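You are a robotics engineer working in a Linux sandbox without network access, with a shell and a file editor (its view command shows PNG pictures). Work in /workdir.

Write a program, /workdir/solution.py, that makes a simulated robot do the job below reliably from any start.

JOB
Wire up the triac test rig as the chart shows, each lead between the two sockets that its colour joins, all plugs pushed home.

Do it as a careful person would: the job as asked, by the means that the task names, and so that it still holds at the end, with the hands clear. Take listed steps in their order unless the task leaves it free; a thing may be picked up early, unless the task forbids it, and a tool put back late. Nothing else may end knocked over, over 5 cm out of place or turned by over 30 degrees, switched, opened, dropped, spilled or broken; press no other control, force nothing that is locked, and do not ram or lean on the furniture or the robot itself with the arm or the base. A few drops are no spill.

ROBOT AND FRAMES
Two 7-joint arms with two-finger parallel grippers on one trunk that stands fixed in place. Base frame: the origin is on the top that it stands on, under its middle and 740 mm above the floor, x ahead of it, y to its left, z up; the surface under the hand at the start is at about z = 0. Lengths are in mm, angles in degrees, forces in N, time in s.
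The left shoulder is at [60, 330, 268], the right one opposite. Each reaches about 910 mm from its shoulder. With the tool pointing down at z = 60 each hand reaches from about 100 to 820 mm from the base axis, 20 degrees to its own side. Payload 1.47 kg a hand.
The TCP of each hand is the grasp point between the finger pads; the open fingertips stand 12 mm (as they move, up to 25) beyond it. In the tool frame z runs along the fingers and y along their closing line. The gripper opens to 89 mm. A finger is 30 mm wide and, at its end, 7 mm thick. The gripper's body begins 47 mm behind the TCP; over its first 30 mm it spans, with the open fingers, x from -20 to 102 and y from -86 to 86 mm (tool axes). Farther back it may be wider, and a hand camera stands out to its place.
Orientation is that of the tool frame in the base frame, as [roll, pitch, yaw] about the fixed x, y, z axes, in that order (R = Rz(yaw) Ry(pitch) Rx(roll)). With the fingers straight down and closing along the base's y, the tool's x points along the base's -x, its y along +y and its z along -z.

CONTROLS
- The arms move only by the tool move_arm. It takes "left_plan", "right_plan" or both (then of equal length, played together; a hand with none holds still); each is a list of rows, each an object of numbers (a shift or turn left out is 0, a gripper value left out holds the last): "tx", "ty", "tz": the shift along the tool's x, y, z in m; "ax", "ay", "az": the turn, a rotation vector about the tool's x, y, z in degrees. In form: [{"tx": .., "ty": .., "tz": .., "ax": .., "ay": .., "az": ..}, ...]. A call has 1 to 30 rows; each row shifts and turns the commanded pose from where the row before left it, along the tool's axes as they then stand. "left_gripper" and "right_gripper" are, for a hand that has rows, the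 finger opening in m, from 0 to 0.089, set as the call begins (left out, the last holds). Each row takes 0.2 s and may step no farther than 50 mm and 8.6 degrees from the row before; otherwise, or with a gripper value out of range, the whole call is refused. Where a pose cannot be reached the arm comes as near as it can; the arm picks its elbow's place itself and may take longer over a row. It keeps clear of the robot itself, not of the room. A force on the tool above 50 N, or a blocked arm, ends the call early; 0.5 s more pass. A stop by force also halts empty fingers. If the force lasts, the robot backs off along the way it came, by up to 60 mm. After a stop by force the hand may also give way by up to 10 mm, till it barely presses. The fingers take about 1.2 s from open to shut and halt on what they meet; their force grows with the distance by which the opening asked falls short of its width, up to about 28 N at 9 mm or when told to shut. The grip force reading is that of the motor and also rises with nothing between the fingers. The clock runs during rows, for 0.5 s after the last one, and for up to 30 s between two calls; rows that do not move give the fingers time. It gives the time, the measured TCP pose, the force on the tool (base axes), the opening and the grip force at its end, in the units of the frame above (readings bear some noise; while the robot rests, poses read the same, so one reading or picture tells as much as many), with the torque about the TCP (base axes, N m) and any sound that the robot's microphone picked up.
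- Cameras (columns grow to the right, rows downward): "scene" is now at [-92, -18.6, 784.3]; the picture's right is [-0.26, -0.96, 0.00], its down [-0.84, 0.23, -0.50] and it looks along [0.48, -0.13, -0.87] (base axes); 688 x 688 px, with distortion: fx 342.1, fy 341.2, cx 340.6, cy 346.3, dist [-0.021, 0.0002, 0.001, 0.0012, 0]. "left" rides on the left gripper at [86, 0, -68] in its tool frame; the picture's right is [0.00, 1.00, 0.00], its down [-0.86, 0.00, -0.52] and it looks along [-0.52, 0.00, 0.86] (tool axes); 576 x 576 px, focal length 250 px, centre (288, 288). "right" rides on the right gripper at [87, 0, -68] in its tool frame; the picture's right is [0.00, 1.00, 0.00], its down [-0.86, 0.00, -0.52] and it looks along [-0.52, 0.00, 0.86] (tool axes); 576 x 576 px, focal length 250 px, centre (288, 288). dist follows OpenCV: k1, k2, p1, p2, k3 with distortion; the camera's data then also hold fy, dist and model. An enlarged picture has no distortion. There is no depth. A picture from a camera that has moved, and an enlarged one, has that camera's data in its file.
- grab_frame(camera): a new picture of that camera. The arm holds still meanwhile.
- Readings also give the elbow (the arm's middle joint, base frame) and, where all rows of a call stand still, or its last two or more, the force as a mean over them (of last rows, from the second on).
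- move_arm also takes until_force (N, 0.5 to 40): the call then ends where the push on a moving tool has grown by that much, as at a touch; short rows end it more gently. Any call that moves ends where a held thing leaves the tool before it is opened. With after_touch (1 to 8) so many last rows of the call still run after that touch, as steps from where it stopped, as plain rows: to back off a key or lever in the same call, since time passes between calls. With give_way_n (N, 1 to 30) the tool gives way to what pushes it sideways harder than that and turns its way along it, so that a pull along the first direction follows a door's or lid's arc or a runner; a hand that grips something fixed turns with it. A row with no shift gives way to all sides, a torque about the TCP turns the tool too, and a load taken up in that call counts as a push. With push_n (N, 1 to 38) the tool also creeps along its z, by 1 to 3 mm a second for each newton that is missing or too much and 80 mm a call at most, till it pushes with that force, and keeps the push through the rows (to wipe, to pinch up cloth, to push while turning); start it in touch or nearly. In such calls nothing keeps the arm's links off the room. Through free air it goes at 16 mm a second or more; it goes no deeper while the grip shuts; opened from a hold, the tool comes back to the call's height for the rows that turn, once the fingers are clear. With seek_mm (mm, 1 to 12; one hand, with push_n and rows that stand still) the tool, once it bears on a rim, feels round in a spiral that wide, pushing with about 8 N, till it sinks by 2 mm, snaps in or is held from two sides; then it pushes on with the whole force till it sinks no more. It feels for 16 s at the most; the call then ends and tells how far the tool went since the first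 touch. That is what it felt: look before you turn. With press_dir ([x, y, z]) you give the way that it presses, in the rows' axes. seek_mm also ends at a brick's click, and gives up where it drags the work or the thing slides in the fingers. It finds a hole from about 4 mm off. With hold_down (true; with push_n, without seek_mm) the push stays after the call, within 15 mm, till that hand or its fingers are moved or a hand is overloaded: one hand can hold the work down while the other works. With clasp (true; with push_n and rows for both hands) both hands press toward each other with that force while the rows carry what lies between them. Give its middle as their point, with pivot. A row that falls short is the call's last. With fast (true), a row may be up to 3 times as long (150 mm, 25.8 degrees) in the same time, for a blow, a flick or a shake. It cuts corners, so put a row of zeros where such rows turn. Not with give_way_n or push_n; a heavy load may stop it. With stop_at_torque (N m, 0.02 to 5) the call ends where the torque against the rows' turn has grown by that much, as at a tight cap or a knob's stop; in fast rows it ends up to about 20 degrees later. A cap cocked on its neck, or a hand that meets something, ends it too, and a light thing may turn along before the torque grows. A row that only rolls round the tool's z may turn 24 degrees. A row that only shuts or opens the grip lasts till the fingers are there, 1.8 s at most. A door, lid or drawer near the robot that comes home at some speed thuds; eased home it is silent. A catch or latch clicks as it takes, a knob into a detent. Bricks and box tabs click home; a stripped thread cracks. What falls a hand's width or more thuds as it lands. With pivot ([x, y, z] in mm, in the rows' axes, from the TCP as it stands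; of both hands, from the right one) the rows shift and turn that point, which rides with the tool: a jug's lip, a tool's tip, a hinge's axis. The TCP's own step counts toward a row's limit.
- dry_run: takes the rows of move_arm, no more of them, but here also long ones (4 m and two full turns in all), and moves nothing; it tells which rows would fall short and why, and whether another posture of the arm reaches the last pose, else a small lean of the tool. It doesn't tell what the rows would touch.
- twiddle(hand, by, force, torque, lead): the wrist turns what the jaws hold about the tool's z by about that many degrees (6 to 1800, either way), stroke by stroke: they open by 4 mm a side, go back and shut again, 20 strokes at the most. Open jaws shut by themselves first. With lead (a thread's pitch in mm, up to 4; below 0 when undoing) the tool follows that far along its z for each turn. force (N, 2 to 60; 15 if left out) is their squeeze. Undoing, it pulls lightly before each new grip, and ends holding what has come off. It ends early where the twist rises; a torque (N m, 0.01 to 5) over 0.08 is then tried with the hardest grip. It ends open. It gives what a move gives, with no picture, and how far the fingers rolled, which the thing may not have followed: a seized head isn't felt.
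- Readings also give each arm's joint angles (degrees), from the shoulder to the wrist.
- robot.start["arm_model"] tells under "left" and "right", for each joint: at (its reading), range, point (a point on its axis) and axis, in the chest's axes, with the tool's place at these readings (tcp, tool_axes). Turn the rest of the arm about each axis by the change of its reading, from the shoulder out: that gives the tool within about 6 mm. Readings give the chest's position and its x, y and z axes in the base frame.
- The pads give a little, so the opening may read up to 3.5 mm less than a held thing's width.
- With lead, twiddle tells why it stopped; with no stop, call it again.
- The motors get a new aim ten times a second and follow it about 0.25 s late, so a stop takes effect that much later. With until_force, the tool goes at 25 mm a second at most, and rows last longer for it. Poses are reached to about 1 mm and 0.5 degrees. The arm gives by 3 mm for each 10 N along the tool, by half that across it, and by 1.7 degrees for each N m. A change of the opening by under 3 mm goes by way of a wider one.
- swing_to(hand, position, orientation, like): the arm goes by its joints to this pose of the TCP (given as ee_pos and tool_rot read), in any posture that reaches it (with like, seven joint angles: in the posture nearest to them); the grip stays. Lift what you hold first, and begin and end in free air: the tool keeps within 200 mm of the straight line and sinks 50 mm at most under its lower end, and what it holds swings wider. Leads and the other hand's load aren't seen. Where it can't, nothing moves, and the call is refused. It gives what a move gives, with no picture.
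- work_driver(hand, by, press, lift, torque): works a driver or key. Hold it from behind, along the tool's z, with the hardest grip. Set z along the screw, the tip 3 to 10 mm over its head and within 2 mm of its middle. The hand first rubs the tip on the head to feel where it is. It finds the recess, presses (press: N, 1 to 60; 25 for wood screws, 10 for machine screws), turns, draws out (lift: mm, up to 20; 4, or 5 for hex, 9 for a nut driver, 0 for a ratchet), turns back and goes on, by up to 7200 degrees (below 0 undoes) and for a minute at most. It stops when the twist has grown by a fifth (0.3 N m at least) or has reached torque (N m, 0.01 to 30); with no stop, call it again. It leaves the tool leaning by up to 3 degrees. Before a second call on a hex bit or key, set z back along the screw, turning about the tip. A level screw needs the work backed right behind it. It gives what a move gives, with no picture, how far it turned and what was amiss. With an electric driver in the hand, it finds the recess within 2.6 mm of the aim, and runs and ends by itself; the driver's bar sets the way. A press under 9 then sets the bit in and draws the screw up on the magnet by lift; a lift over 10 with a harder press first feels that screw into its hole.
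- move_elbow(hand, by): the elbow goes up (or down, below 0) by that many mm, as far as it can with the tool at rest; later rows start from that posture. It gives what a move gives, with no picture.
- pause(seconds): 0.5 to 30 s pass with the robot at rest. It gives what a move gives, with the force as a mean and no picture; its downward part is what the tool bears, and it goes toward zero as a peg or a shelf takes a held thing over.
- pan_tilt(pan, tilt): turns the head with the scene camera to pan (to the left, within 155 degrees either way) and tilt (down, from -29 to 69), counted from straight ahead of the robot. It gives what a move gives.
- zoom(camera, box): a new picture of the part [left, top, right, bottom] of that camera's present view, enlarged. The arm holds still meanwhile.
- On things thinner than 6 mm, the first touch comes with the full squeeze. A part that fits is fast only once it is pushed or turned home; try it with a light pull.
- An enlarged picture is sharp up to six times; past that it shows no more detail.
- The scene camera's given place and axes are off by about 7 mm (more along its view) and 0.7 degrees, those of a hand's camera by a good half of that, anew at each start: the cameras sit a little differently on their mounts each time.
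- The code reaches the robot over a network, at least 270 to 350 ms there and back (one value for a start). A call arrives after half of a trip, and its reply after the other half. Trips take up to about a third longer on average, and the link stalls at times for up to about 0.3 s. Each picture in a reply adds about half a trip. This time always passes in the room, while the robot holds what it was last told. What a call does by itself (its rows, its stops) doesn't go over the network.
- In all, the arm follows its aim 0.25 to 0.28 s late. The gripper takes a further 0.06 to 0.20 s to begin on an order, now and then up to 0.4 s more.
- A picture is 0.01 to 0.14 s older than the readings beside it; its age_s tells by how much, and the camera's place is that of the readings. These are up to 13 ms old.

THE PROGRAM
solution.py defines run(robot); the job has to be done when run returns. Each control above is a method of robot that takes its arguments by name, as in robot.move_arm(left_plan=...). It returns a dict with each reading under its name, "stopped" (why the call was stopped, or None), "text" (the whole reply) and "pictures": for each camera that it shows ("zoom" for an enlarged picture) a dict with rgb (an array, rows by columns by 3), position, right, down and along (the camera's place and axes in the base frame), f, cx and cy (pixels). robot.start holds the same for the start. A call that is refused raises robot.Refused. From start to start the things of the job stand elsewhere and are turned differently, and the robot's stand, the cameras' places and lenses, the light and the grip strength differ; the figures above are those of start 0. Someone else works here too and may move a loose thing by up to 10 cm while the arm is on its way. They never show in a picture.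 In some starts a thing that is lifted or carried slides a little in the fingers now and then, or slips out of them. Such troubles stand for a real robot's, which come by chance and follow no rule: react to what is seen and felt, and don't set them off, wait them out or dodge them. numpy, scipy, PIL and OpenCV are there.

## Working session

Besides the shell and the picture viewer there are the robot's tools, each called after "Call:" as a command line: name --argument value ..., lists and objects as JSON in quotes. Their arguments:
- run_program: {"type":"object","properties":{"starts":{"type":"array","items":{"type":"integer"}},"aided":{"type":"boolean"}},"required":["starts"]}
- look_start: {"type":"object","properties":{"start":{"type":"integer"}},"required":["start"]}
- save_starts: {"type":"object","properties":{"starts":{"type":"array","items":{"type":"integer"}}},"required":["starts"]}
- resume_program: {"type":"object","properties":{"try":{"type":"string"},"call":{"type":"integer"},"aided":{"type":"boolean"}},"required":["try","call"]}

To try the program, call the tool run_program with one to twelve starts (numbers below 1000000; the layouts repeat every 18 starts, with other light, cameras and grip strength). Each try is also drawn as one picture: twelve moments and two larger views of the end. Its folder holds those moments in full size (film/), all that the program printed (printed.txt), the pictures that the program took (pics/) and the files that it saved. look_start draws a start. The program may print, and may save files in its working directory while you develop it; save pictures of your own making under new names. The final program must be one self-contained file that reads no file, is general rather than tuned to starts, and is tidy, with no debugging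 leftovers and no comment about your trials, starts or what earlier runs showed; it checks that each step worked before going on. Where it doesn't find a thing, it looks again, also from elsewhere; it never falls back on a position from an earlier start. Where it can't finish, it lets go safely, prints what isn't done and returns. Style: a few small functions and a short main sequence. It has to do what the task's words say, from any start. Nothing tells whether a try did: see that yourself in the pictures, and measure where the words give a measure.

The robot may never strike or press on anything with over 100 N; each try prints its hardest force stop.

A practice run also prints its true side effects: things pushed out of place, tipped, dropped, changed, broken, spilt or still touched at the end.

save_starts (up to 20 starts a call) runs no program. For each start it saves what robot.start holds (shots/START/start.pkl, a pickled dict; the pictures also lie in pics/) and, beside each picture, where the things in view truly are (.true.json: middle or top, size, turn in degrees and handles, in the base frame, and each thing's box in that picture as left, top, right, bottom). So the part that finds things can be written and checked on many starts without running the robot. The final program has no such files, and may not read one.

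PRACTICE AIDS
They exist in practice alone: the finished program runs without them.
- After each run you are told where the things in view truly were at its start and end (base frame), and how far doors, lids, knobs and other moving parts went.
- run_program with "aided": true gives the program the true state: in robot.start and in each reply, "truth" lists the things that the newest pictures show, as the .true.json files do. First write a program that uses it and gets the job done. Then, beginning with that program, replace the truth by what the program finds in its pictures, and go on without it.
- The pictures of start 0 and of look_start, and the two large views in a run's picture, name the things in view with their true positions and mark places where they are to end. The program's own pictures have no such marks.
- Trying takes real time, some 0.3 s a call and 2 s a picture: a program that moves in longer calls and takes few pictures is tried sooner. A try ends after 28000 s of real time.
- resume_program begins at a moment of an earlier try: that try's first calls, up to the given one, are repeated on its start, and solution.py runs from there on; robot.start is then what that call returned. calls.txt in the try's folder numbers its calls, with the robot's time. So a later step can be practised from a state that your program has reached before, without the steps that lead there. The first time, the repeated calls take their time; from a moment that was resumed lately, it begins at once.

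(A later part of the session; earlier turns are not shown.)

```bash
cd /workdir; cat src/a_geom.py src/b_arm.py src/c_view.py
```

```text
"""Wire up the triac test rig as its chart shows. Lengths in mm, angles in degrees, forces in N."""
from collections import Counter, namedtuple
from contextlib import suppress
from functools import cached_property, partial
from itertools import cycle, islice, product
from operator import itemgetter

import cv2
import numpy as np
from scipy import ndimage
from scipy.optimize import least_squares, linear_sum_assignment
from scipy.spatial.transform import Rotation
from scipy.special import expit

X, Y, Z = np.eye(3)
DOWN = np.diag([-1.0, 1.0, -1.0])

Pose = namedtuple("Pose", "at axes")
Box = namedtuple("Box", "at axes half")
first_item = itemgetter(0)


class Setback(Exception):
    """A step did not work out; the caller makes things safe and tries again."""


# ---------------------------------------------------------------- geometry

def unit(v):
    return v / np.linalg.norm(v, axis=-1, keepdims=True)


def length(v):
    return float(np.linalg.norm(v))


def heading_of(v):
    return float(np.degrees(np.arctan2(v[1], v[0])))


def spin(vector):
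    """Rotation matrix of a rotation vector in radians."""
    return cv2.Rodrigues(np.asarray(vector, float))[0]


def turn(axis, degrees):
    return spin(axis * np.radians(degrees))


def twist(axes):
    """Rotation vector, in radians, of a rotation matrix."""
    return cv2.Rodrigues(axes)[0].ravel()


def shifted(pose, by):
    return Pose(pose.at + by, pose.axes)


def compose(frame, pose):
    """A pose given in a frame, in the axes that the frame is given in."""
    return Pose(frame.at + frame.axes @ pose.at, frame.axes @ pose.axes)


def inverse(pose):
    return Pose(-pose.at @ pose.axes, pose.axes.T)


def backed(pose, by):
    """A tool's pose drawn back along its fingers."""
    return shifted(pose, -by * pose.axes[:, 2])


def raised(pose, height):
    return shifted(pose, (height - pose.at[2]) * Z)


def orbited(pose, spot, axis, degrees):
    return compose(Pose(spot, turn(axis, degrees)), shifted(pose, -spot))


def in_step(ways, step, swing=8.0):
    """Fill in ways of equally many poses with straight lines, in equally many steps of at most step mm."""
    paths = [way[:1] for way in ways]
    for goals in list(zip(*ways))[1:]:
        moves = [(goal.at - path[-1].at, twist(path[-1].axes.T @ goal.axes)) for path, goal in zip(paths, goals)]
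        n = int(max(max(length(shift) / step, np.degrees(length(roll)) / swing) for shift, roll in moves)) + 1
        for path, (shift, roll) in zip(paths, moves):
            at, axes = path[-1]
            path += [Pose(at + shift * k / n, axes @ spin(roll * k / n)) for k in range(1, n + 1)]
    return paths


def rows_along(path):
    """The rows of move_arm that lead from each pose to the next."""
    steps = [np.r_[(b.at - a.at) @ a.axes / 1000, np.degrees(twist(a.axes.T @ b.axes))] for a, b in zip(path, path[1:])]
    return [dict(zip(("tx", "ty", "tz", "ax", "ay", "az"), step.tolist())) for step in steps]


def gaps(points, boxes):
    """Signed distance of each point to the nearest box."""
    nearest = np.full(points.shape[:-1], 1e4)
    for box in boxes:
        d = np.abs((points - box.at) @ box.axes) - box.half
        nearest = np.minimum(nearest, np.linalg.norm(np.maximum(d, 0), axis=-1) + np.minimum(d.max(-1), 0))
    return nearest


# ---------------------------------------------------------------- the robot's body

# The right arm with all joints at zero, from its shoulder; the left arm is its mirror image.
SHOULDER = np.array([60.0, -330.0, 268.0])
JOINTS = np.array([[0, 0, 0], [0, 0, 0], [0, 0, 293], [52.5, 0, 293], [-25, 0, 635.5], [-25, 0, 635.5],
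                   [-101, 0, 732.5]])
TCP = Pose(np.array([-101, 0, 882.3]), np.diag([-1.0, -1.0, 1.0]))
LOW = np.array([-172, -110, -172, 45, -172, -90, -172])
HIGH = np.array([172, 112, 172, 172, 172, 170, 172])
# Balls that cover the arm: link, x, y, z, radius.
ARM_BALLS = np.array([
    [0, 0, 0, -10, 66], [1, 0, 52, 0, 60], [1, 0, 50, 70, 58], [1, 0, 15, 140, 56], [2, 5, 0, 215, 56],
    [2, 52, -20, 293, 58], [3, 52, 15, 293, 56], [3, 52, -78, 293, 62], [3, 25, -75, 350, 54],
    [3, -20, -55, 395, 52], [3, -25, 10, 395, 54], [3, -25, -5, 465, 48], [4, -25, -8, 530, 48],
    [4, -25, -40, 585, 48], [4, -25, -45, 635, 47], [5, -25, 10, 635, 48], [5, -95, 0, 625, 50],
    [5, -101, 0, 680, 48], [6, -101, 0, 735, 44]], float)
FOREARM = 12


def hand_balls(opening):
    """Balls that cover the hand, in tool axes: x, y, z, radius."""
    balls = [(90, 0, -82, 25), (60, 0, -105, 14), (-43, 0, -92, 18), (-43, 0, -110, 18)]
    balls += [(5, y, z, 28) for y in (-27, 0, 27) for z in (-73, -105)]
    balls += [(x, y, -56, 11) for x in (-13, 23) for y in (-44, -22, 0, 22, 44)]
    for s in (-1, 1):
        y = opening / 2
        balls += [(x, s * (y + 3.5), z, 4) for x in (-11.5, 0, 11.5) for z in (22, 13)]
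        balls += [(x, s * (y + 6), z, 7) for x in (-8.5, 8.5) for z in (4, -8)]
        balls += [(0, s * (y + dy), z, 15) for dy, z in ((10, -22), (25, -33), (38, -44))]
    return np.array(balls, float)


def apart(balls, others):
    """Least gap between two sets of balls, posture by posture."""
    d = np.linalg.norm(balls[:, :, None, :3] - others[:, None, :, :3], axis=-1)
    return (d - balls[:, :, None, 3] - others[:, None, :, 3]).min()


COLUMN = np.array([(60, -330, z, 62) for z in (20, 80, 140, 200)], float)
POLE = [Box(np.array([-70.0, 0, 430]), turn(Y, -10.5), np.array([22, 22, 360])),
        Box(np.array([0.0, 0, 65]), np.eye(3), np.array([52, 40, 70]))]
CAMERA = np.array([86.0, 0, -68])
CAMERA_AXES = np.array([[0, 1, 0], [-0.857, 0, -0.516], [-0.516, 0, 0.857]])
OPEN = 26.0
REST = {"left": np.array([5.0, -25, 0, 100, 0, 105, -150]), "right": np.array([-45.0, -22, 32, 55, 12, 115, 150])}


class Arm:
    """One arm: its model, its readings and its moves."""

    def __init__(self, cell, side):
        self.cell, self.side = cell, side
        self.mirror = np.array([1, 1 if side == "right" else -1, 1])
        self.joint_axes = [Y if i % 2 else Z * self.mirror[1] for i in range(7)]
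        self.camera_fix, self.white = np.zeros(6), 1.0
        self.outward = 75 if side == "left" else 285  # the heading toward the arm's own side of the rig
        self.hold = None    # the tool's pose in the frame of the plug that it holds
        self.ready = False  # whether that hold will do for plugging in

    def read(self, name):
        return np.array(self.cell.reply[f"{self.side}_{name}"], float)

    @property
    def pose(self):
        return Pose(self.read("ee_pos"), Rotation.from_euler("xyz", self.read("tool_rot"), True).as_matrix())

    @property
    def height(self):
        return self.read("ee_pos")[2]

    @property
    def joints(self):
        return self.read("joint angles")

    @property
    def other(self):
        return self.cell.right if self is self.cell.left else self.cell.left

    @property
    def plug(self):
        return compose(self.pose, inverse(self.hold))

    def carrying(self, *plugs):
        """The tool's poses that put the held plug in these poses."""
        return [compose(plug, self.hold) for plug in plugs]

    def links(self, q):
        """Origin and axes of each link, and the tool's pose."""
        at, axes, frames = SHOULDER * self.mirror, np.eye(3), []
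        for point, axis, angle in zip(JOINTS, self.joint_axes, q):
            turned = axes @ turn(axis, angle)
            at, axes = at + (axes - turned) @ point, turned
            frames.append(Pose(at, axes))
        return frames, Pose(at + axes @ TCP.at, axes @ TCP.axes)

    def jacobian(self, frames, tool):
        axes = np.array([f.axes @ a for f, a in zip(frames, self.joint_axes)])
        levers = np.array([tool.at - f.at - f.axes @ p for f, p in zip(frames, JOINTS)]) / 1000
        return np.c_[np.cross(axes, levers), axes].T

    def solve(self, q, goal, rounds=6):
        """The posture that takes the tool to goal with the least joint motion from q, or None."""
        for _ in range(rounds):
            frames, tool = self.links(q)
            miss = np.r_[(goal.at - tool.at) / 1000, twist(goal.axes @ tool.axes.T)]
            if length(miss) < 1e-3:
                return q
            jac = self.jacobian(frames, tool)
            step = jac.T @ np.linalg.solve(jac @ jac.T + 1e-4 * np.eye(6), miss)
            q = q + np.degrees(step) * min(1.0, 0.5 / np.abs(step).max())
        return None

    def balls(self, q, opening):
        """The balls of arm and hand in a posture, in the base frame."""
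        frames, tool = self.links(q)
        arm = [frames[int(b[0])].at + frames[int(b[0])].axes @ (b[1:4] * self.mirror) for b in ARM_BALLS]
        hand = hand_balls(opening)
        return np.c_[np.r_[arm, tool.at + hand[:, :3] @ tool.axes.T], np.r_[ARM_BALLS[:, 4], hand[:, 3]]]

    def room(self, postures, opening=OPEN, beside=None):
        """The least spare room in these postures, with the other arm as it stands or in the postures beside."""
        if any(q is None or (q < LOW).any() or (q > HIGH).any() for q in postures + (beside or [])):
            return -1e3
        other = self.other
        balls = np.array([self.balls(q, opening) for q in postures])
        bodies = np.array([np.r_[other.balls(q, OPEN), COLUMN * np.r_[other.mirror, 1]] for q in beside or [other.joints]])
        own = np.concatenate([balls[:, :5], np.tile(COLUMN * np.r_[self.mirror, 1], (len(balls), 1, 1))], 1)
        spare = gaps(balls[..., :3], self.cell.obstacles()) - balls[..., 3]
        return min(spare[:, :len(ARM_BALLS)].min() - 8, apart(balls, bodies) - 20,
                   apart(balls[:, FOREARM:], own) - 15, 35 if spare.min() > 0 else spare.min())

    def follow(self, q, path):
        """The postures that the arm will pass through from q along a path; None from where it falls short."""
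        postures = []
        for goal in path:
            reached = None if q is None else self.solve(q, goal)
            q = reached if reached is not None and np.abs(reached - q).max() < 22 else None
            postures.append(q)
        return postures

    def swivels(self):
        """Chains of postures that move the elbow and leave the tool where it is, the shortest first."""
        yield [self.joints]
        idle = np.linalg.svd(self.jacobian(*self.links(self.joints)))[2][-1]
        chains = [([self.joints], 30 * idle), ([self.joints], -30 * idle)]
        for chain, step in chains:
            q = self.solve(chain[-1] + step, self.pose)
            if len(chain) < 5 and self.room([q]) > 0:
                chains.append((chain + [q], 30 * unit(q - chain[-1])))
                yield chain + [q]

    def track(self, path, opening, beside):
        """How to move the elbow so that the tool can follow a path, and the postures on that path; or None."""
        for chain in self.swivels():
            postures = self.follow(chain[-1], path[1:])
            if self.room(postures, opening, beside) > 0:
                return chain[1:], postures
        return None

    def can_go(self, way):
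        """Whether the tool could go this way if the other arm were out of it."""
        return bool(self.track(*in_step([[self.pose] + way], 25), OPEN - 2, [REST[self.other.side]]))

    def postures(self, goal):
        """Postures that reach goal with room to spare, the most comfortable first."""
        reach = (goal.at - 250 * goal.axes[:, 2]) * self.mirror - SHOULDER
        upright = turn(Z, heading_of(reach)) @ turn(Y, length(reach[:2]) / 8 - 50)
        found = []
        for swivel in (1, -12, 12, -24, 24, -40, 40):
            shoulder = Rotation.from_matrix(turn(unit(reach), swivel) @ upright).as_euler("ZYZ", True)
            q = np.r_[shoulder if abs(shoulder[2]) < 90 else shoulder * [1, -1, 1] + [180, 0, 180], 105, 0, 70, 0]
            rest = self.links(q)[1].axes.T @ goal.axes
            q[6] = self.mirror[1] * np.degrees(np.arctan2(rest[1, 0] - rest[0, 1], rest[0, 0] + rest[1, 1]))
            q = self.solve(q, goal, 30)
            if q is not None:
                q = (q + 180) % 360 - 180
                room = self.room([q])
                if room > 0:
                    found.append((0.8 * abs(q[2]) + abs(q[4]) / 2 + 3 * max(abs(q[6]) - 150, 0) - 4 * min(room, 15), q))
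        return [q for _, q in sorted(found, key=first_item)]

    def entries(self, way, opening=OPEN):
        """The postures at the first of these poses from which the arm can go on through the others."""
        path, = in_step([way], 25)
        return (q for q in self.postures(way[0])
                if self.room(self.follow(q, path), opening) > 0 and any(self.routes([q])))

    def can_swing(self, start, goal):
        return self.room(list(np.linspace(start, goal, 14)[1:])) > min(0, self.room([start]) - 1)

    def routes(self, postures, detours=()):
        """Ways to swing to one of the postures: straight there or, with an empty hand, by way of rest or a detour."""
        for vias, q in product([[]] if self.hold else [[], [REST[self.side]], *detours], postures):
            stops = [self.joints, *vias, q]
            if all(map(self.can_swing, stops, stops[1:])):
                yield stops[1:]

    def swing(self, postures, detours=()):
        """Go by the joints to the first of the postures that can be reached."""
        if not any(all(map(self.swing_to, stops)) for stops in self.routes(postures, detours)):
            raise Setback(f"the {self.side} arm finds no way")

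    def swing_to(self, q):
        return np.abs(q - self.joints).max() < 2 or self.take_posture(self.links(q)[1], q)

    def take_posture(self, goal, q):
        angles = Rotation.from_matrix(goal.axes).as_euler("xyz", True)
        with suppress(Setback):
            return not self.cell.call("swing_to", hand=self.side, position=goal.at.tolist(),
                                      orientation=angles.tolist(), like=q.tolist())["stopped"]
        return False

    def relax(self):
        """After a push or a pull: let later moves start from where the tool is, not from where it was aiming."""
        self.take_posture(self.pose, self.joints)

    def rest(self):
        guesses = (self.joints + REST[self.side]) / 2 + self.cell.chance.normal(0, 30, (120, 7))
        self.swing([REST[self.side]], [[q] for q in guesses if self.links(q)[1].at[2] > 300])

    def reach(self, goals):
        """Swing to the first of the tool's poses that can be reached, if possible with the wrist far from its stop."""
        cramped = []
        for postures in map(self.postures, goals):
            cramped += [q for q in postures if abs(q[6]) >= 155]
            with suppress(Setback):
                return self.swing([q for q in postures if abs(q[6]) < 155])
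        return self.swing(cramped)

    def play(self, rows, **options):
        return self.cell.play({self: rows}, **options)

    def move(self, *way, **options):
        return self.cell.move({self: list(way)}, **options)

    def press(self, rows, force, **options):
        self.play([{}] * rows, push_n=force, press_dir=(-Z @ self.pose.axes).tolist(), **options)
        self.relax()

    def grip(self, opening):
        self.play([{}], **{f"{self.side}_gripper": opening / 1000})

    def holds(self):
        return 1.5 < self.read("opening") < 30 and self.read("gripper_force") > 10

    def holds_square(self):
        return self.holds() and 10.5 < self.read("opening") < 13

    def snap(self, spot, half):
        """A picture from the hand's camera, enlarged to half mm round a spot."""
        self.play([{}])
        at, axes = self.pose
        eye = dict(zip(("right", "down", "along"), CAMERA_AXES @ axes.T), position=at + axes @ CAMERA,
                   f=250.0, cx=288, cy=288)
        picture = self.cell.zoom(self.side, View(eye, self.camera_fix), 576, spot, half)
        return View(picture, self.camera_fix, white=self.white)


def looking(spot, distance, yaws=(0, 30, -30, 60), leans=(0, 15, -15, 30), tilt=0):
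    """Poses of the tool that have the spot in the middle of the camera's free view."""
    for lean, yaw in product(leans, yaws):
        axes = turn(Z, yaw) @ turn(Y, lean) @ turn(X, tilt) @ DOWN
        yield Pose(spot - axes @ (CAMERA + distance * np.array([-0.17, 0, 0.98])), axes)


# ---------------------------------------------------------------- pictures

# Hues are log(red / green) and log(blue / green), with the rig's panel taken as white.
HUES = {"red": (0.96, 0.01), "yellow": (0.21, -1.24), "green": (-0.82, -0.51), "blue": (-0.45, 0.64),
        "purple": (0.54, 0.86)}
BLACK_HUE, TABLE_HUE = np.array([-0.02, 0.06]), np.array([-0.15, 0.15])
COLOURS = [*HUES, "black"]


class View:
    """A picture with its camera; fix is the camera's error, as a shift and a turn in its own axes."""

    def __init__(self, picture, fix=np.zeros(6), on_hand=True, white=1.0):
        self.picture, self.on_hand, self.white = picture, on_hand, white
        self.f, self.middle = picture["f"], np.array([picture["cx"], picture["cy"]]) - 0.5
        self.correct(fix)

    def correct(self, fix):
        axes = np.array([self.picture[k] for k in ("right", "down", "along")], float).T
        self.at, self.axes = self.picture["position"] + axes @ fix[:3], axes @ spin(np.radians(fix[3:]))

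    def slopes(self, points):
        d = (points - self.at) @ self.axes
        return d[..., :2] / np.maximum(d[..., 2:], 1.0)

    def sees(self, points):
        """Whether the points are in the picture and clear of the hand's own fingers."""
        slopes = self.slopes(points)
        pixels = slopes * self.f + self.middle
        inside = ((pixels > 1) & (pixels < self.picture["rgb"].shape[0] - 2)).all(-1)
        return inside & (slopes[..., 1] < 0.06) if self.on_hand else inside

    def sample(self, image, points):
        """The image's values at points given as rows by columns by 3."""
        pixels = (self.slopes(points) * self.f + self.middle).astype(np.float32)
        return cv2.remap(image, pixels, None, cv2.INTER_LINEAR, borderMode=cv2.BORDER_REPLICATE)

    def colours(self, points):
        return self.sample(self.picture["rgb"], points).astype(np.float32)

    @cached_property
    def likeness(self):
        """How much each pixel looks like each lead's colour and like the table, from 0 to 1."""
        rgb = cv2.GaussianBlur(self.picture["rgb"].astype(np.float32), (0, 0), 0.9) / self.white + 0.01
        hue = np.log(rgb[..., ::2] / rgb[..., 1:2])
        maps = {"table": ramp(np.linalg.norm(hue - TABLE_HUE, axis=-1), 0.14, 0.07)}
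        tint = hue - TABLE_HUE / 2
        strength = np.linalg.norm(tint, axis=-1)
        for colour, pure in HUES.items():
            pure = pure - TABLE_HUE / 2
            along = tint @ unit(pure)
            maps[colour] = ramp(along / length(pure), 0.25, 0.65) * ramp(along / (strength + 1e-6), 0.82, 0.92)
        bright = rgb.max(-1)
        around = cv2.morphologyEx(bright, cv2.MORPH_CLOSE, np.ones((int(40 * self.f / self.at[2]) | 1,) * 2, np.uint8))
        bluish = np.maximum((hue - BLACK_HUE) @ unit(TABLE_HUE - BLACK_HUE), 0)
        maps["black"] = ramp(bright / around + 1.6 * bluish, 0.7, 0.52) * ramp(strength, 0.33, 0.23)
        maps["table"] *= 1 - maps["black"]
        return {name: image.astype(np.float32) for name, image in maps.items()}

    def like(self, name, points):
        return self.sample(self.likeness[name], points) * self.sees(points)


def ramp(value, zero, one):
    return np.clip((value - zero) / (one - zero), 0, 1)


def sheet(middle, up, left, half, pitch):
    """Points over a flat patch, laid out like a picture of it."""
    rows, columns = (np.arange(h, -h, -pitch) for h in half)
    return middle + rows[:, None, None] * up + columns[None, :, None] * left


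def disc(diameter):
    n = int(diameter) | 1
    return cv2.getStructuringElement(cv2.MORPH_ELLIPSE, (n, n))


def round_marks(view, points, diameter):
    """The middles of the round dark or coloured marks on a pale flat patch."""
    pitch = length(points[0, 1] - points[0, 0])
    size = diameter / pitch
    grey = cv2.GaussianBlur(view.colours(points).min(-1), (0, 0), 0.6 / pitch)
    paper = cv2.morphologyEx(grey, cv2.MORPH_CLOSE, np.ones((int(size * 1.7) | 1,) * 2, np.uint8))
    ink = ndimage.binary_fill_holes(grey < 0.62 * paper) if diameter < 20 else grey < 0.62 * paper
    ink = cv2.morphologyEx((ink & view.sees(points)).astype(np.uint8), cv2.MORPH_OPEN, disc(size * 0.6))
    _, _, stats, middles = cv2.connectedComponentsWithStats(ink)
    good = (np.abs(np.log(stats[:, 2:4] / size)) < 0.35).all(1)
    down, across = points[1, 0] - points[0, 0], points[0, 1] - points[0, 0]
    return points[0, 0] + middles[good, 1:] * down + middles[good, :1] * across


def two_rows(marks, up, left, pitch):
    """The twelve marks that stand like the sockets, the back row first and from the left; or None."""
    terms = np.array([(1, row, column) for row in (0, 1) for column in range(6)], float)
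    best, least = None, 0.08 * pitch
    for first, last in product(marks, marks):
        step = (last - first) / 5
        if not (0.8 < length(step) / pitch < 1.25 and -step @ left > 0.7 * length(step)):
            continue
        back = np.cross(np.cross(up, left), step)
        chosen = terms @ [first, -1.95 * back, step]
        for _ in range(2):
            found = marks[np.linalg.norm(chosen[:, None] - marks, axis=-1).argmin(1)]
            chosen = terms @ np.linalg.lstsq(terms, found, rcond=None)[0]
        miss = np.linalg.norm(chosen - found, axis=1).max()
        if miss < least and 1.6 < length(found[6] - found[0]) / length(step) < 2.3:
            best, least = found, miss
    return best
```

```bash
cd /workdir; cat src/d_cell.py src/e_plug.py src/f_look.py
```

```text
# ---------------------------------------------------------------- the work place

PANEL = 48.0
SOCKETS = np.array([(u, v, 0.0) for u in (35, -40) for v in (95, 57, 19, -19, -57, -95)])
CHART_LEAN, CHART_ROWS = 30.0, np.repeat([163.5, 88.5], 6)
CELL = 2.0
FLOOR = sheet(np.array([370.0, -130, 2]), X, Y, (350, 640), CELL)


class Cell:
    """The robot and all that it has learnt about its work place."""

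    def __init__(self, robot):
        self.robot, self.reply = robot, robot.start
        self.arms = self.left, self.right = Arm(self, "left"), Arm(self, "right")
        self.head = robot.start["pictures"]["scene"]
        self.wall, self.rig, self.chart = -1e3, None, None
        self.landmark = None  # the head's first view of the rig, and the rig's pose as that view has it
        self.drift = Pose(np.zeros(3), np.eye(3))  # how the rig has moved since, in its own axes
        self.wiring = {}   # colour: its two sockets, the left one first
        self.plugged = {}  # socket: the pose, on the rig, of the plug in it
        self.latched = 0   # how many plugs were heard to snap in and not to pop out again
        self.hints = {colour: [] for colour in COLOURS}
        self.covered = np.ones(FLOOR.shape[:2], bool)
        self.chance, self.setbacks = np.random.default_rng(0), 0

    def call(self, name, **arguments):
        try:
            self.reply = {**self.reply, **getattr(self.robot, name)(**arguments)}
        except self.robot.Refused as why:
            raise Setback(f"{name} was refused: {why}") from why
        heard = "".join(line for line in self.reply["text"].splitlines() if "heard" in line)
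        self.latched += heard.count("snap") - heard.count("pop")
        return self.reply

    def play(self, plans, **options):
        """Run each arm's rows and tell whether they ran to their end; a stop that was not asked for is a setback."""
        for k in range(0, max(map(len, plans.values())), 30):
            part = {f"{arm.side}_plan": rows[k:k + 30] for arm, rows in plans.items()}
            stopped = self.call("move_arm", **part, **options)["stopped"]
            if stopped and not options:
                raise Setback(stopped)
            if stopped:
                return False
        return True

    def move(self, ways, step=36.0, **options):
        """Move the tools together along straight lines, easing into the last poses."""
        paths = in_step([[arm.pose] + way for arm, way in ways.items()], step)
        ends = in_step([path[-2:] for path in paths], step / 2.5, 4)
        return self.play({arm: rows_along(path[:-2] + end) + [{}] for arm, path, end in zip(ways, paths, ends)}, **options)

    def make_room(self, ways, opening=OPEN):
        """Tell whether the tools can go these ways together, and move the elbows if that is what it takes."""
        chains, beside = {}, [REST["right" if next(iter(ways)) is self.left else "left"]] if len(ways) > 1 else None
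        for arm, path in zip(ways, in_step([[arm.pose] + way for arm, way in ways.items()], 25)):
            found = arm.track(path, opening, beside)
            if not found:
                return False
            chains[arm], beside = found
        return all(arm.swing_to(q) for arm in ways for q in chains[arm])

    def zoom(self, camera, view, size, spot, half):
        ring = spot + half * np.array([turn(Z, angle) @ X for angle in range(0, 360, 30)])
        pixels = np.clip(view.slopes(ring) * view.f + view.middle, 0, size)
        reach = max(np.ptp(pixels, axis=0).max() / 2, size / 12)
        middle = np.clip((pixels.min(0) + pixels.max(0)) / 2, reach, size - reach)
        box = np.rint(np.r_[middle - reach, middle + reach]).astype(int).tolist()
        return self.call("zoom", camera=camera, box=box)["pictures"]["zoom"]

    def head_view(self, spot, half):
        return View(self.zoom("scene", View(self.head), len(self.head["rgb"]), spot, half), on_hand=False)

    def whim(self):
        """A random cost that grows with a lead's setbacks, so that a try that failed is not simply repeated."""
        return self.chance.normal(0, 10 * min(self.setbacks, 3))

    def nearer_first(self, spot):
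        return self.arms[::1 if spot[1] > min(self.rig.at[1] - 30, -200) else -1]

    def slack_side(self, colour):
        """Where a lead's slack is to fall, clear of the other sockets: 1 for the rig's back, -1 for its front."""
        return 1 if (SOCKETS[self.wiring[colour], 0] > 0).all() else -1

    def on_rig(self, points):
        return self.rig.at + np.asarray(points, float) @ self.rig.axes.T

    def empty(self, colour):
        return [number for number in self.wiring[colour] if number not in self.plugged]

    def obstacles(self):
        big = np.full(3, 2000.0)
        boxes = [Box(at, np.eye(3), big) for at in (-2000 * Z, (self.wall - 2000) * Y, 2720 * X)] + POLE
        if self.rig:
            parts = [((0, 0, -24), (106, 121, 24)), ((90, 0, 0), (16, 121, 13)), ((-82, -38, 0), (14, 24, 13))]
            parts += [(SOCKETS[number], half) for number in self.plugged for half in ((7, 7, 28), (3, 3, 36))]
            boxes += [Box(self.on_rig(at), self.rig.axes, np.array(half)) for at, half in parts]
        return boxes + [self.chart] * bool(self.chart)


def rest(cell):
    for arm in cell.arms:
        arm.rest()


def find_wall(view):
    """Where the table ends at the wall on the right: the sharpest step from bluish to pale."""
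    points = sheet(np.array([350.0, -600, 0]), X, Y, (250, 230), 2.0)
    colours = view.colours(points) + 4
    blueness = np.ma.array(np.log(colours[..., 2] / colours[..., 0]), mask=~view.sees(points))
    steps = np.ma.convolve(np.ma.median(blueness, 0), np.repeat([-1.0, 1.0], 8), "same")
    return points[0, 10 + steps[10:-10].argmax(), 1]


def see_sockets(view, middle, half, pitch):
    return two_rows(round_marks(view, sheet(middle, X, Y, half, pitch), 17.5), X, Y, 38.0)


def rows_pose(marks):
    """The middle of twelve marks, and level axes with y along their rows."""
    left = SOCKETS[:, 1] @ marks
    return Pose(marks.mean(0), turn(Z, np.degrees(np.arctan2(-left[0], left[1]))))


def panel_white(cell, view):
    return np.median(view.colours(sheet(cell.rig.at, X, Y, (60, 100), 4)), (0, 1))


def calibrate(sightings, rig, rig_known):
    """Fit a camera's error, and the rig's pose unless it is known, to (view, sockets seen) pairs."""
    seen = [view.slopes(sockets) for view, sockets in sightings]

    def moved(p):
        return Pose(rig.at + np.r_[p[6:8], 0], rig.axes @ turn(Z, p[8]))

    def misses(p):
        at, axes = moved(p)
        for view, _ in sightings:
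            view.correct(p[:6])
        rays = [(view.slopes(at + SOCKETS @ axes.T) - s).ravel() / 0.001 for (view, _), s in zip(sightings, seen)]
        return np.concatenate(rays + [p[:6] / [5, 5, 12, 0.6, 0.6, 0.6], p[6:] / (0.001 if rig_known else 50)])

    fit = least_squares(misses, np.zeros(9))
    misses(fit.x)
    return fit.x[:6], moved(fit.x)


def read_chart(cell, view, dots):
    """Note where the chart stands and which two sockets each colour joins on it."""
    rays = dots - view.at
    dots = view.at + rays * ((CHART_ROWS - view.at[2]) / rays[:, 2])[:, None]
    at, axes = rows_pose(dots)
    axes = axes @ turn(Y, CHART_LEAN)
    cell.chart = Box(at + axes @ [40, -62.5, 8], axes, np.array([45, 218, 162]))
    patch = sheet(np.zeros(3), axes[:, 2], axes[:, 1], (7, 7), 1.0)
    rgb = np.array([np.median(view.colours(dot + patch), (0, 1)) for dot in dots]) / panel_white(cell, view) + 0.01
    hues = np.log(rgb[:, ::2] / rgb[:, 1:2])
    wanted = np.repeat([*HUES.values(), BLACK_HUE], 2, axis=0)
    _, sockets = linear_sum_assignment(np.linalg.norm(wanted[:, None] - hues, axis=-1) ** 2)
    for colour, pair in zip(COLOURS, sockets.reshape(6, 2).tolist()):
        cell.wiring[colour] = sorted(pair, key=lambda number: -SOCKETS[number, 1])


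def find_rig_and_chart(cell):
    """Find both with the head's camera; where that fails, turn the head and look again."""
    up = turn(Y, CHART_LEAN) @ Z
    for pan, tilt in product((-15, -30, 0), (58, 48)):
        view = cell.head_view(np.array([520.0, -100, 80]), 430)
        sockets = see_sockets(view, np.array([380.0, -160, PANEL]), (220, 340), 1.0)
        dots = two_rows(round_marks(view, sheet(np.array([590.0, -100, 125]), up, Y, (260, 420), 1.5), 24), up, Y, 45)
        if sockets is not None and dots is not None:
            cell.rig = compose(rows_pose(sockets), Pose(-SOCKETS.mean(0), np.eye(3)))
            cell.landmark, cell.drift = (view, cell.rig), Pose(np.zeros(3), np.eye(3))
            return read_chart(cell, view, dots)
        cell.call("pan_tilt", pan=pan, tilt=tilt)
        cell.head = cell.call("grab_frame", camera="scene")["pictures"]["scene"]
    raise Setback("the rig and its chart are not to be seen")


def panel_print(view, rig, margin, pitch):
    """The dark marks on the rig's panel and a margin round it, as seen from straight above."""
    grey = np.log(view.colours(sheet(rig.at, *rig.axes.T[:2], (100 + margin, 118 + margin), pitch)).max(-1) + 20)
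    fine, coarse = (cv2.GaussianBlur(grey, (0, 0), blur / pitch) for blur in (1.5, 12))
    return fine - coarse


def track_rig(cell):
    """Match the panel against the head's first view of it and update the rig's pose; tells whether it has moved."""
    view, (first, start) = cell.head_view(cell.rig.at, 260), cell.landmark
    rig = before = compose(start, cell.drift)
    for pitch, margin, angles in ((2.0, 120, range(-30, 31, 3)), (0.5, 5, np.arange(-2, 2.1, 0.5))):
        poses = [Pose(rig.at, rig.axes @ turn(Z, angle)) for angle in angles]
        marks = panel_print(first, start, 0, pitch)
        scores = np.array([cv2.matchTemplate(panel_print(view, pose, margin, pitch), marks, cv2.TM_CCOEFF_NORMED)
                           for pose in poses])
        k, row, column = np.unravel_index(scores.argmax(), scores.shape)
        rig = shifted(poses[k], poses[k].axes @ [margin - row * pitch, margin - column * pitch, 0])
    step = compose(inverse(before), rig)
    if scores.max() < 0.35 or max(length(compose(step, Pose(at, np.eye(3))).at - at) for at in SOCKETS) < 2:
        return False
    cell.rig, cell.drift = compose(cell.rig, step), compose(cell.drift, step)
    return True


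def adjust_camera(cell, arm):
    """See the sockets from several sides: that tells the camera's error and, the first time, the rig's exact pose."""
    sightings, spot = [], cell.rig.at
    arm.other.rest()
    for poses in (looking(spot, 330, tilt=20), looking(spot, 190), looking(spot, 280, tilt=-22),
                  looking(spot, 280, (90, 60, 30, 0), (35, 25))):
        with suppress(Setback):
            arm.reach(poses)
            view = arm.snap(spot, 130)
            sockets = see_sockets(view, spot, (110, 150), 0.5)
            sightings += [(view, sockets)] * (sockets is not None)
    if len(sightings) < 2:
        raise Setback(f"the {arm.side} camera does not see the sockets")
    arm.camera_fix, cell.rig = calibrate(sightings, cell.rig, rig_known=arm is cell.right)
    arm.white = panel_white(cell, sightings[0][0])


# ---------------------------------------------------------------- plugs

# A plug's pose: the middle of its body, x along the pin, y and z square to its sides.
SHOULDER_X = 14.0
# Body, relief and the start of the cable as rounded boxes: middle, half sizes, rounding.
PLUG_PARTS = [(0.3 * X, np.array([11.5, 4, 4]), 2.0), (-14 * X, 1.5 * X, 3.1), (-19 * X, 2 * X, 2.3),
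              (-24 * X, 3 * X, 1.7)]
CROSS = 28 * np.array([X, -X, Y, -Y])
PITCH = 1.5
Fit = namedtuple("Fit", "pose spread cost")


def plug_pose(at, heading, dip=0):
    return Pose(np.array(at, float), turn(Z, heading) @ turn(Y, dip))


def plug_template(heading):
    """Weights that answer to a plug's body with its cable behind it and nothing in front or beside it."""
    along, across = np.moveaxis((sheet(np.zeros(3), X, Y, (33, 33), PITCH) @ turn(Z, heading))[..., :2], -1, 0)
    across = np.abs(across)
    zones = [(1.0, (np.abs(along) < 13) & (across < 5)),
             (0.25, (np.abs(along + 21) < 6) & (across < 2.2)),
             (-0.4, (np.abs(along) < 14) & (np.abs(across - 12) < 2.5)),
             (-0.4, (np.abs(along - 22) < 4) & (across < 6)),
             (-0.3, (np.abs(along + 24) < 4) & (np.abs(across - 8) < 2.5))]
    return sum(weight * zone / zone.sum() for weight, zone in zones).astype(np.float32)


TEMPLATES = {heading: plug_template(heading) for heading in range(-180, 180, 12)}


def plug_spots(view, colour, plane, half, within=180, least=0.72):
    """Poses in the xy plane of a frame, turned from its x by within at most, where the view may show a plug."""
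    points = sheet(plane.at, *plane.axes.T[:2], (half, half), PITCH)
    image = view.like(colour, points).astype(np.float32)
    headings = [heading for heading in TEMPLATES if abs(heading) <= within]
    scores = np.array([cv2.filter2D(image, -1, TEMPLATES[h], borderType=cv2.BORDER_CONSTANT) for h in headings])
    best = scores.max(0)
    peaks = np.argwhere((best > least) & (best == ndimage.maximum_filter(best, 11)))
    peaks = sorted(peaks.tolist(), key=lambda peak: -best[tuple(peak)])[:8]
    return [Pose(points[r, c], plane.axes @ turn(Z, headings[scores[:, r, c].argmax()])) for r, c in peaks]


def outside(plug, origin, rays):
    """How far each ray passes from the plug; below zero it hits it."""
    d = rays @ plug.axes
    j, k = [1, 2, 0], [2, 0, 1]
    width = np.hypot(d[:, j], d[:, k]) + 1e-9
    nearest = 1e3
    for middle, half, rounding in PLUG_PARTS:
        o = (origin - plug.at) @ plug.axes - middle
        miss = np.abs(o[j] * d[:, k] - o[k] * d[:, j]) - half[j] * np.abs(d[:, k]) - half[k] * np.abs(d[:, j])
        nearest = np.minimum(nearest, (miss / width).max(1) - rounding)
    return nearest


class Outline:
    """What some views show of one colour round a place, to be matched by a plug's outline."""

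    def __init__(self, views, colour, plug, margin=8):
        self.sights, self.areas = [], []
        for view in views:
            ray = unit(plug.at - view.at)
            side = unit(np.cross(ray, view.axes[:, 1]))
            points = sheet(plug.at, side, np.cross(ray, side), (36, 36), 0.8)
            rays = unit(points - view.at)
            gap = outside(plug, view.at, rays.reshape(-1, 3)).reshape(points.shape[:2])
            hidden = np.max([view.like(other, points) for other in HUES if other != colour], 0) > 0.5
            used = view.sees(points) & (gap < margin) & ~(hidden & (plug.axes[2, 0] > -0.7))
            self.sights.append((view.at, rays[used], view.like(colour, points)[used]))
            self.areas.append(0.85 * (gap < 0).sum())

    def fit(self, plug, free, soft=0.4):
        """Adjust what free names: x, y and z of the place, and the plug's roll, dip and heading."""
        chosen = np.array([name in free for name in "xyzrdh"] + [soft < 1])

        def posed(values):
            p = np.zeros(7)
            p[chosen] = values
            return Pose(plug.at + p[:3], plug.axes @ spin(np.radians(p[3:6] * [8, 3, 3]))), 0.5 + p[6] / 3

        def misses(values):
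            pose, spread = posed(values)
            return np.concatenate([expit((spread - outside(pose, origin, rays)) / soft) - seen
                                   for origin, rays, seen in self.sights] + [[(spread - 0.5) * 3]])

        result = least_squares(misses, np.zeros(chosen.sum()), max_nfev=12, ftol=2e-3)
        return Fit(*posed(result.x), 2 * result.cost)

    def match(self, fit):
        """For each view: the colour's share inside the outline less its share just outside."""
        shares = []
        for (origin, rays, seen), area in zip(self.sights, self.areas):
            gap = outside(fit.pose, origin, rays) - fit.spread
            inner, rim = gap < -0.7, (gap > 1) & (gap < 4)
            shares.append(seen[inner].sum() / max(inner.sum(), area, 1) - seen[rim].sum() / max(rim.sum(), 1))
        return shares


def rough_plug(views, colour, plug, depths, free):
    """A plug's pose, roughly, from where the first view shows it and how far along that ray the second one puts it."""
    ray = unit(plug.at - views[0].at)
    inner = sheet(plug.at, *plug.axes.T[:2], (13, 5), 2.0)
    depth = max(depths, key=lambda depth: views[1].like(colour, inner + depth * ray).mean() - abs(depth) / 500)
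    plug = shifted(plug, depth * ray)
    return Outline(views, colour, plug).fit(plug, free, 1.0).pose


def looks_wired(views, colour, plug):
    """Whether a thin cable of the plug's colour leaves its tail."""
    tail = sheet(plug.at - 25 * plug.axes[:, 0], *plug.axes.T[:2], (5, 8), 1.0)
    return any(view.like(colour, tail).max(1).mean() > 0.4 for view in views)


# ---------------------------------------------------------------- looking for plugs that lie about

Lying = namedtuple("Lying", "pose clear crowding exposure")
SIGHT = 190.0


def stations(cell):
    """Places to look at that together cover the table within reach."""
    x, y, _ = cell.rig.at
    side = max(cell.wall + 130, y - 260)
    places = [(280, side), (480, side), (180, cell.wall + 150), (x - 160, y), (260, y + 250), (260, 240),
              (460, y + 260), (x, y), (480, 240), (140, 100), (x + 150, y), (330, 380)]
    return [np.array([*place, 0.0]) for place in places]


def note_floor(cell, views):
    """Keep where the views show bare table."""
    seen = np.any([view.sees(FLOOR) for view in views], 0)
    cell.covered[seen] = np.all([view.like("table", FLOOR) < 0.4 for view in views], 0)[seen]


def bareness(view, plug):
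    """How much bare table the view shows round what may be a plug."""
    return view.like("table", sheet(plug.at, *plug.axes.T[:2], (30, 24), 3)).mean()


def glance(cell, spot):
    """Look down at a place with the nearer hand and note what may be plugs there. Gives the arm and its view."""
    for arm in cell.nearer_first(spot):
        with suppress(Setback):
            arm.other.rest()
            arm.reach(looking(spot, 330))
            view = arm.snap(spot, SIGHT)
            note_floor(cell, [view])
            for colour in filter(cell.empty, COLOURS):
                spots = plug_spots(view, colour, plug_pose([*spot[:2], 6], 0), SIGHT + 60)
                hints = [(bareness(view, plug) * looks_wired([view], colour, plug), plug) for plug in spots]
                hints += [hint for hint in cell.hints[colour] if not view.sees(hint[1].at + CROSS).all()]
                cell.hints[colour] = sorted(hints, key=lambda hint: -hint[0])
            return arm, view
    raise Setback("no hand can look there")


def exposure(view, colour, plug):
    """How many leads' worth of the colour shows in one piece with this plug, before it runs under something."""
    pieces, _ = ndimage.label(view.like(colour, sheet(plug.at, X, Y, (200, 200), 1.0)) > 0.25, np.ones((3, 3)))
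    return (pieces == pieces[200, 200]).sum() / 2000


def settle(colour, views, plug):
    """The pose of a lying plug that fits the views near a guess, taken as flat unless it clearly is not; or None."""
    outline = Outline(views, colour, plug)
    fit = outline.fit(plug, "xyzdh")
    at, axes = fit.pose
    flat = outline.fit(plug_pose([*at[:2], 6 + PANEL * (at[2] > PANEL - 10)], heading_of(axes[:, 0])), "xyh")
    sunk = at[2] - 10 * abs(axes[2, 0]) < 4.5
    fit = flat if sunk or flat.cost < fit.cost + 7 * len(views) else fit
    return fit.pose if min(outline.match(fit)) > 0.72 and looks_wired(views, colour, fit.pose) else None


def lying(cell, colour, views, hint):
    """What lies where a plug was hinted at: a plug that is clear to see, one in a heap of its lead, or None."""
    clear = settle(colour, views, rough_plug(views, colour, hint, range(0, -95, -3), "xyzh"))
    at, axes = pose = clear or hint
    beside = sheet(at, *axes.T[:2], (14, 18), 1.0)[:, np.r_[:8, 29:36]]
    crowding = np.mean(np.min([np.max([view.like(c, beside) for c in COLOURS], 0) for view in views], 0))
    shown = max(exposure(view, colour, pose) for view in views)
    heap = crowding > 0.1 and 0.7 < shown < 1.4 and bareness(views[0], pose) > 0.35
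    return Lying(pose, bool(clear), crowding, min(shown, 1)) if (clear or heap) and gaps(at, cell.obstacles()) > 0 else None


def inspect(cell, colour, spot):
    """The loose plugs of a colour near a place, measured from two sides."""
    arm, first = glance(cell, spot)
    hints = [plug for _, plug in cell.hints[colour] if first.sees(plug.at + CROSS).all()]
    if not hints:
        return []
    at, axes = min(hints, key=lambda plug: length(plug.at - spot))
    away = -np.sign(axes[:, 1] @ (at - cell.rig.at))
    arm.reach(orbited(shifted(arm.pose, (at - spot) * [1, 1, 0]), at, axis, angle * away)
              for axis in axes.T[:2] for angle in (22, -22, 14, -14))
    views = [first, arm.snap(at, SIGHT - 40)]
    note_floor(cell, views)
    found = [lying(cell, colour, views, hint) for hint in hints if views[1].sees(hint.at + CROSS).all()]
    found = sorted(filter(None, found), key=lambda plug: not plug.clear)
    return [plug for k, plug in enumerate(found) if all(length(plug.pose.at - seen.pose.at) > 9 for seen in found[:k])]


def search(cell, colour):
    """The loose plugs of a colour, find by find: from where they were last seen, then from everywhere."""
    tried = []
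    while True:
        likely = [plug.at * [1, 1, 0] for merit, plug in cell.hints[colour] if merit > 0.3]
        doubtful = [plug.at * [1, 1, 0] for _, plug in cell.hints[colour]]
        places = [at for at in likely + stations(cell) + doubtful if all(length(at - old) > 70 for old in tried)]
        if not places:
            return
        tried.append(places[0])
        with suppress(Setback):
            yield inspect(cell, colour, places[0])
```

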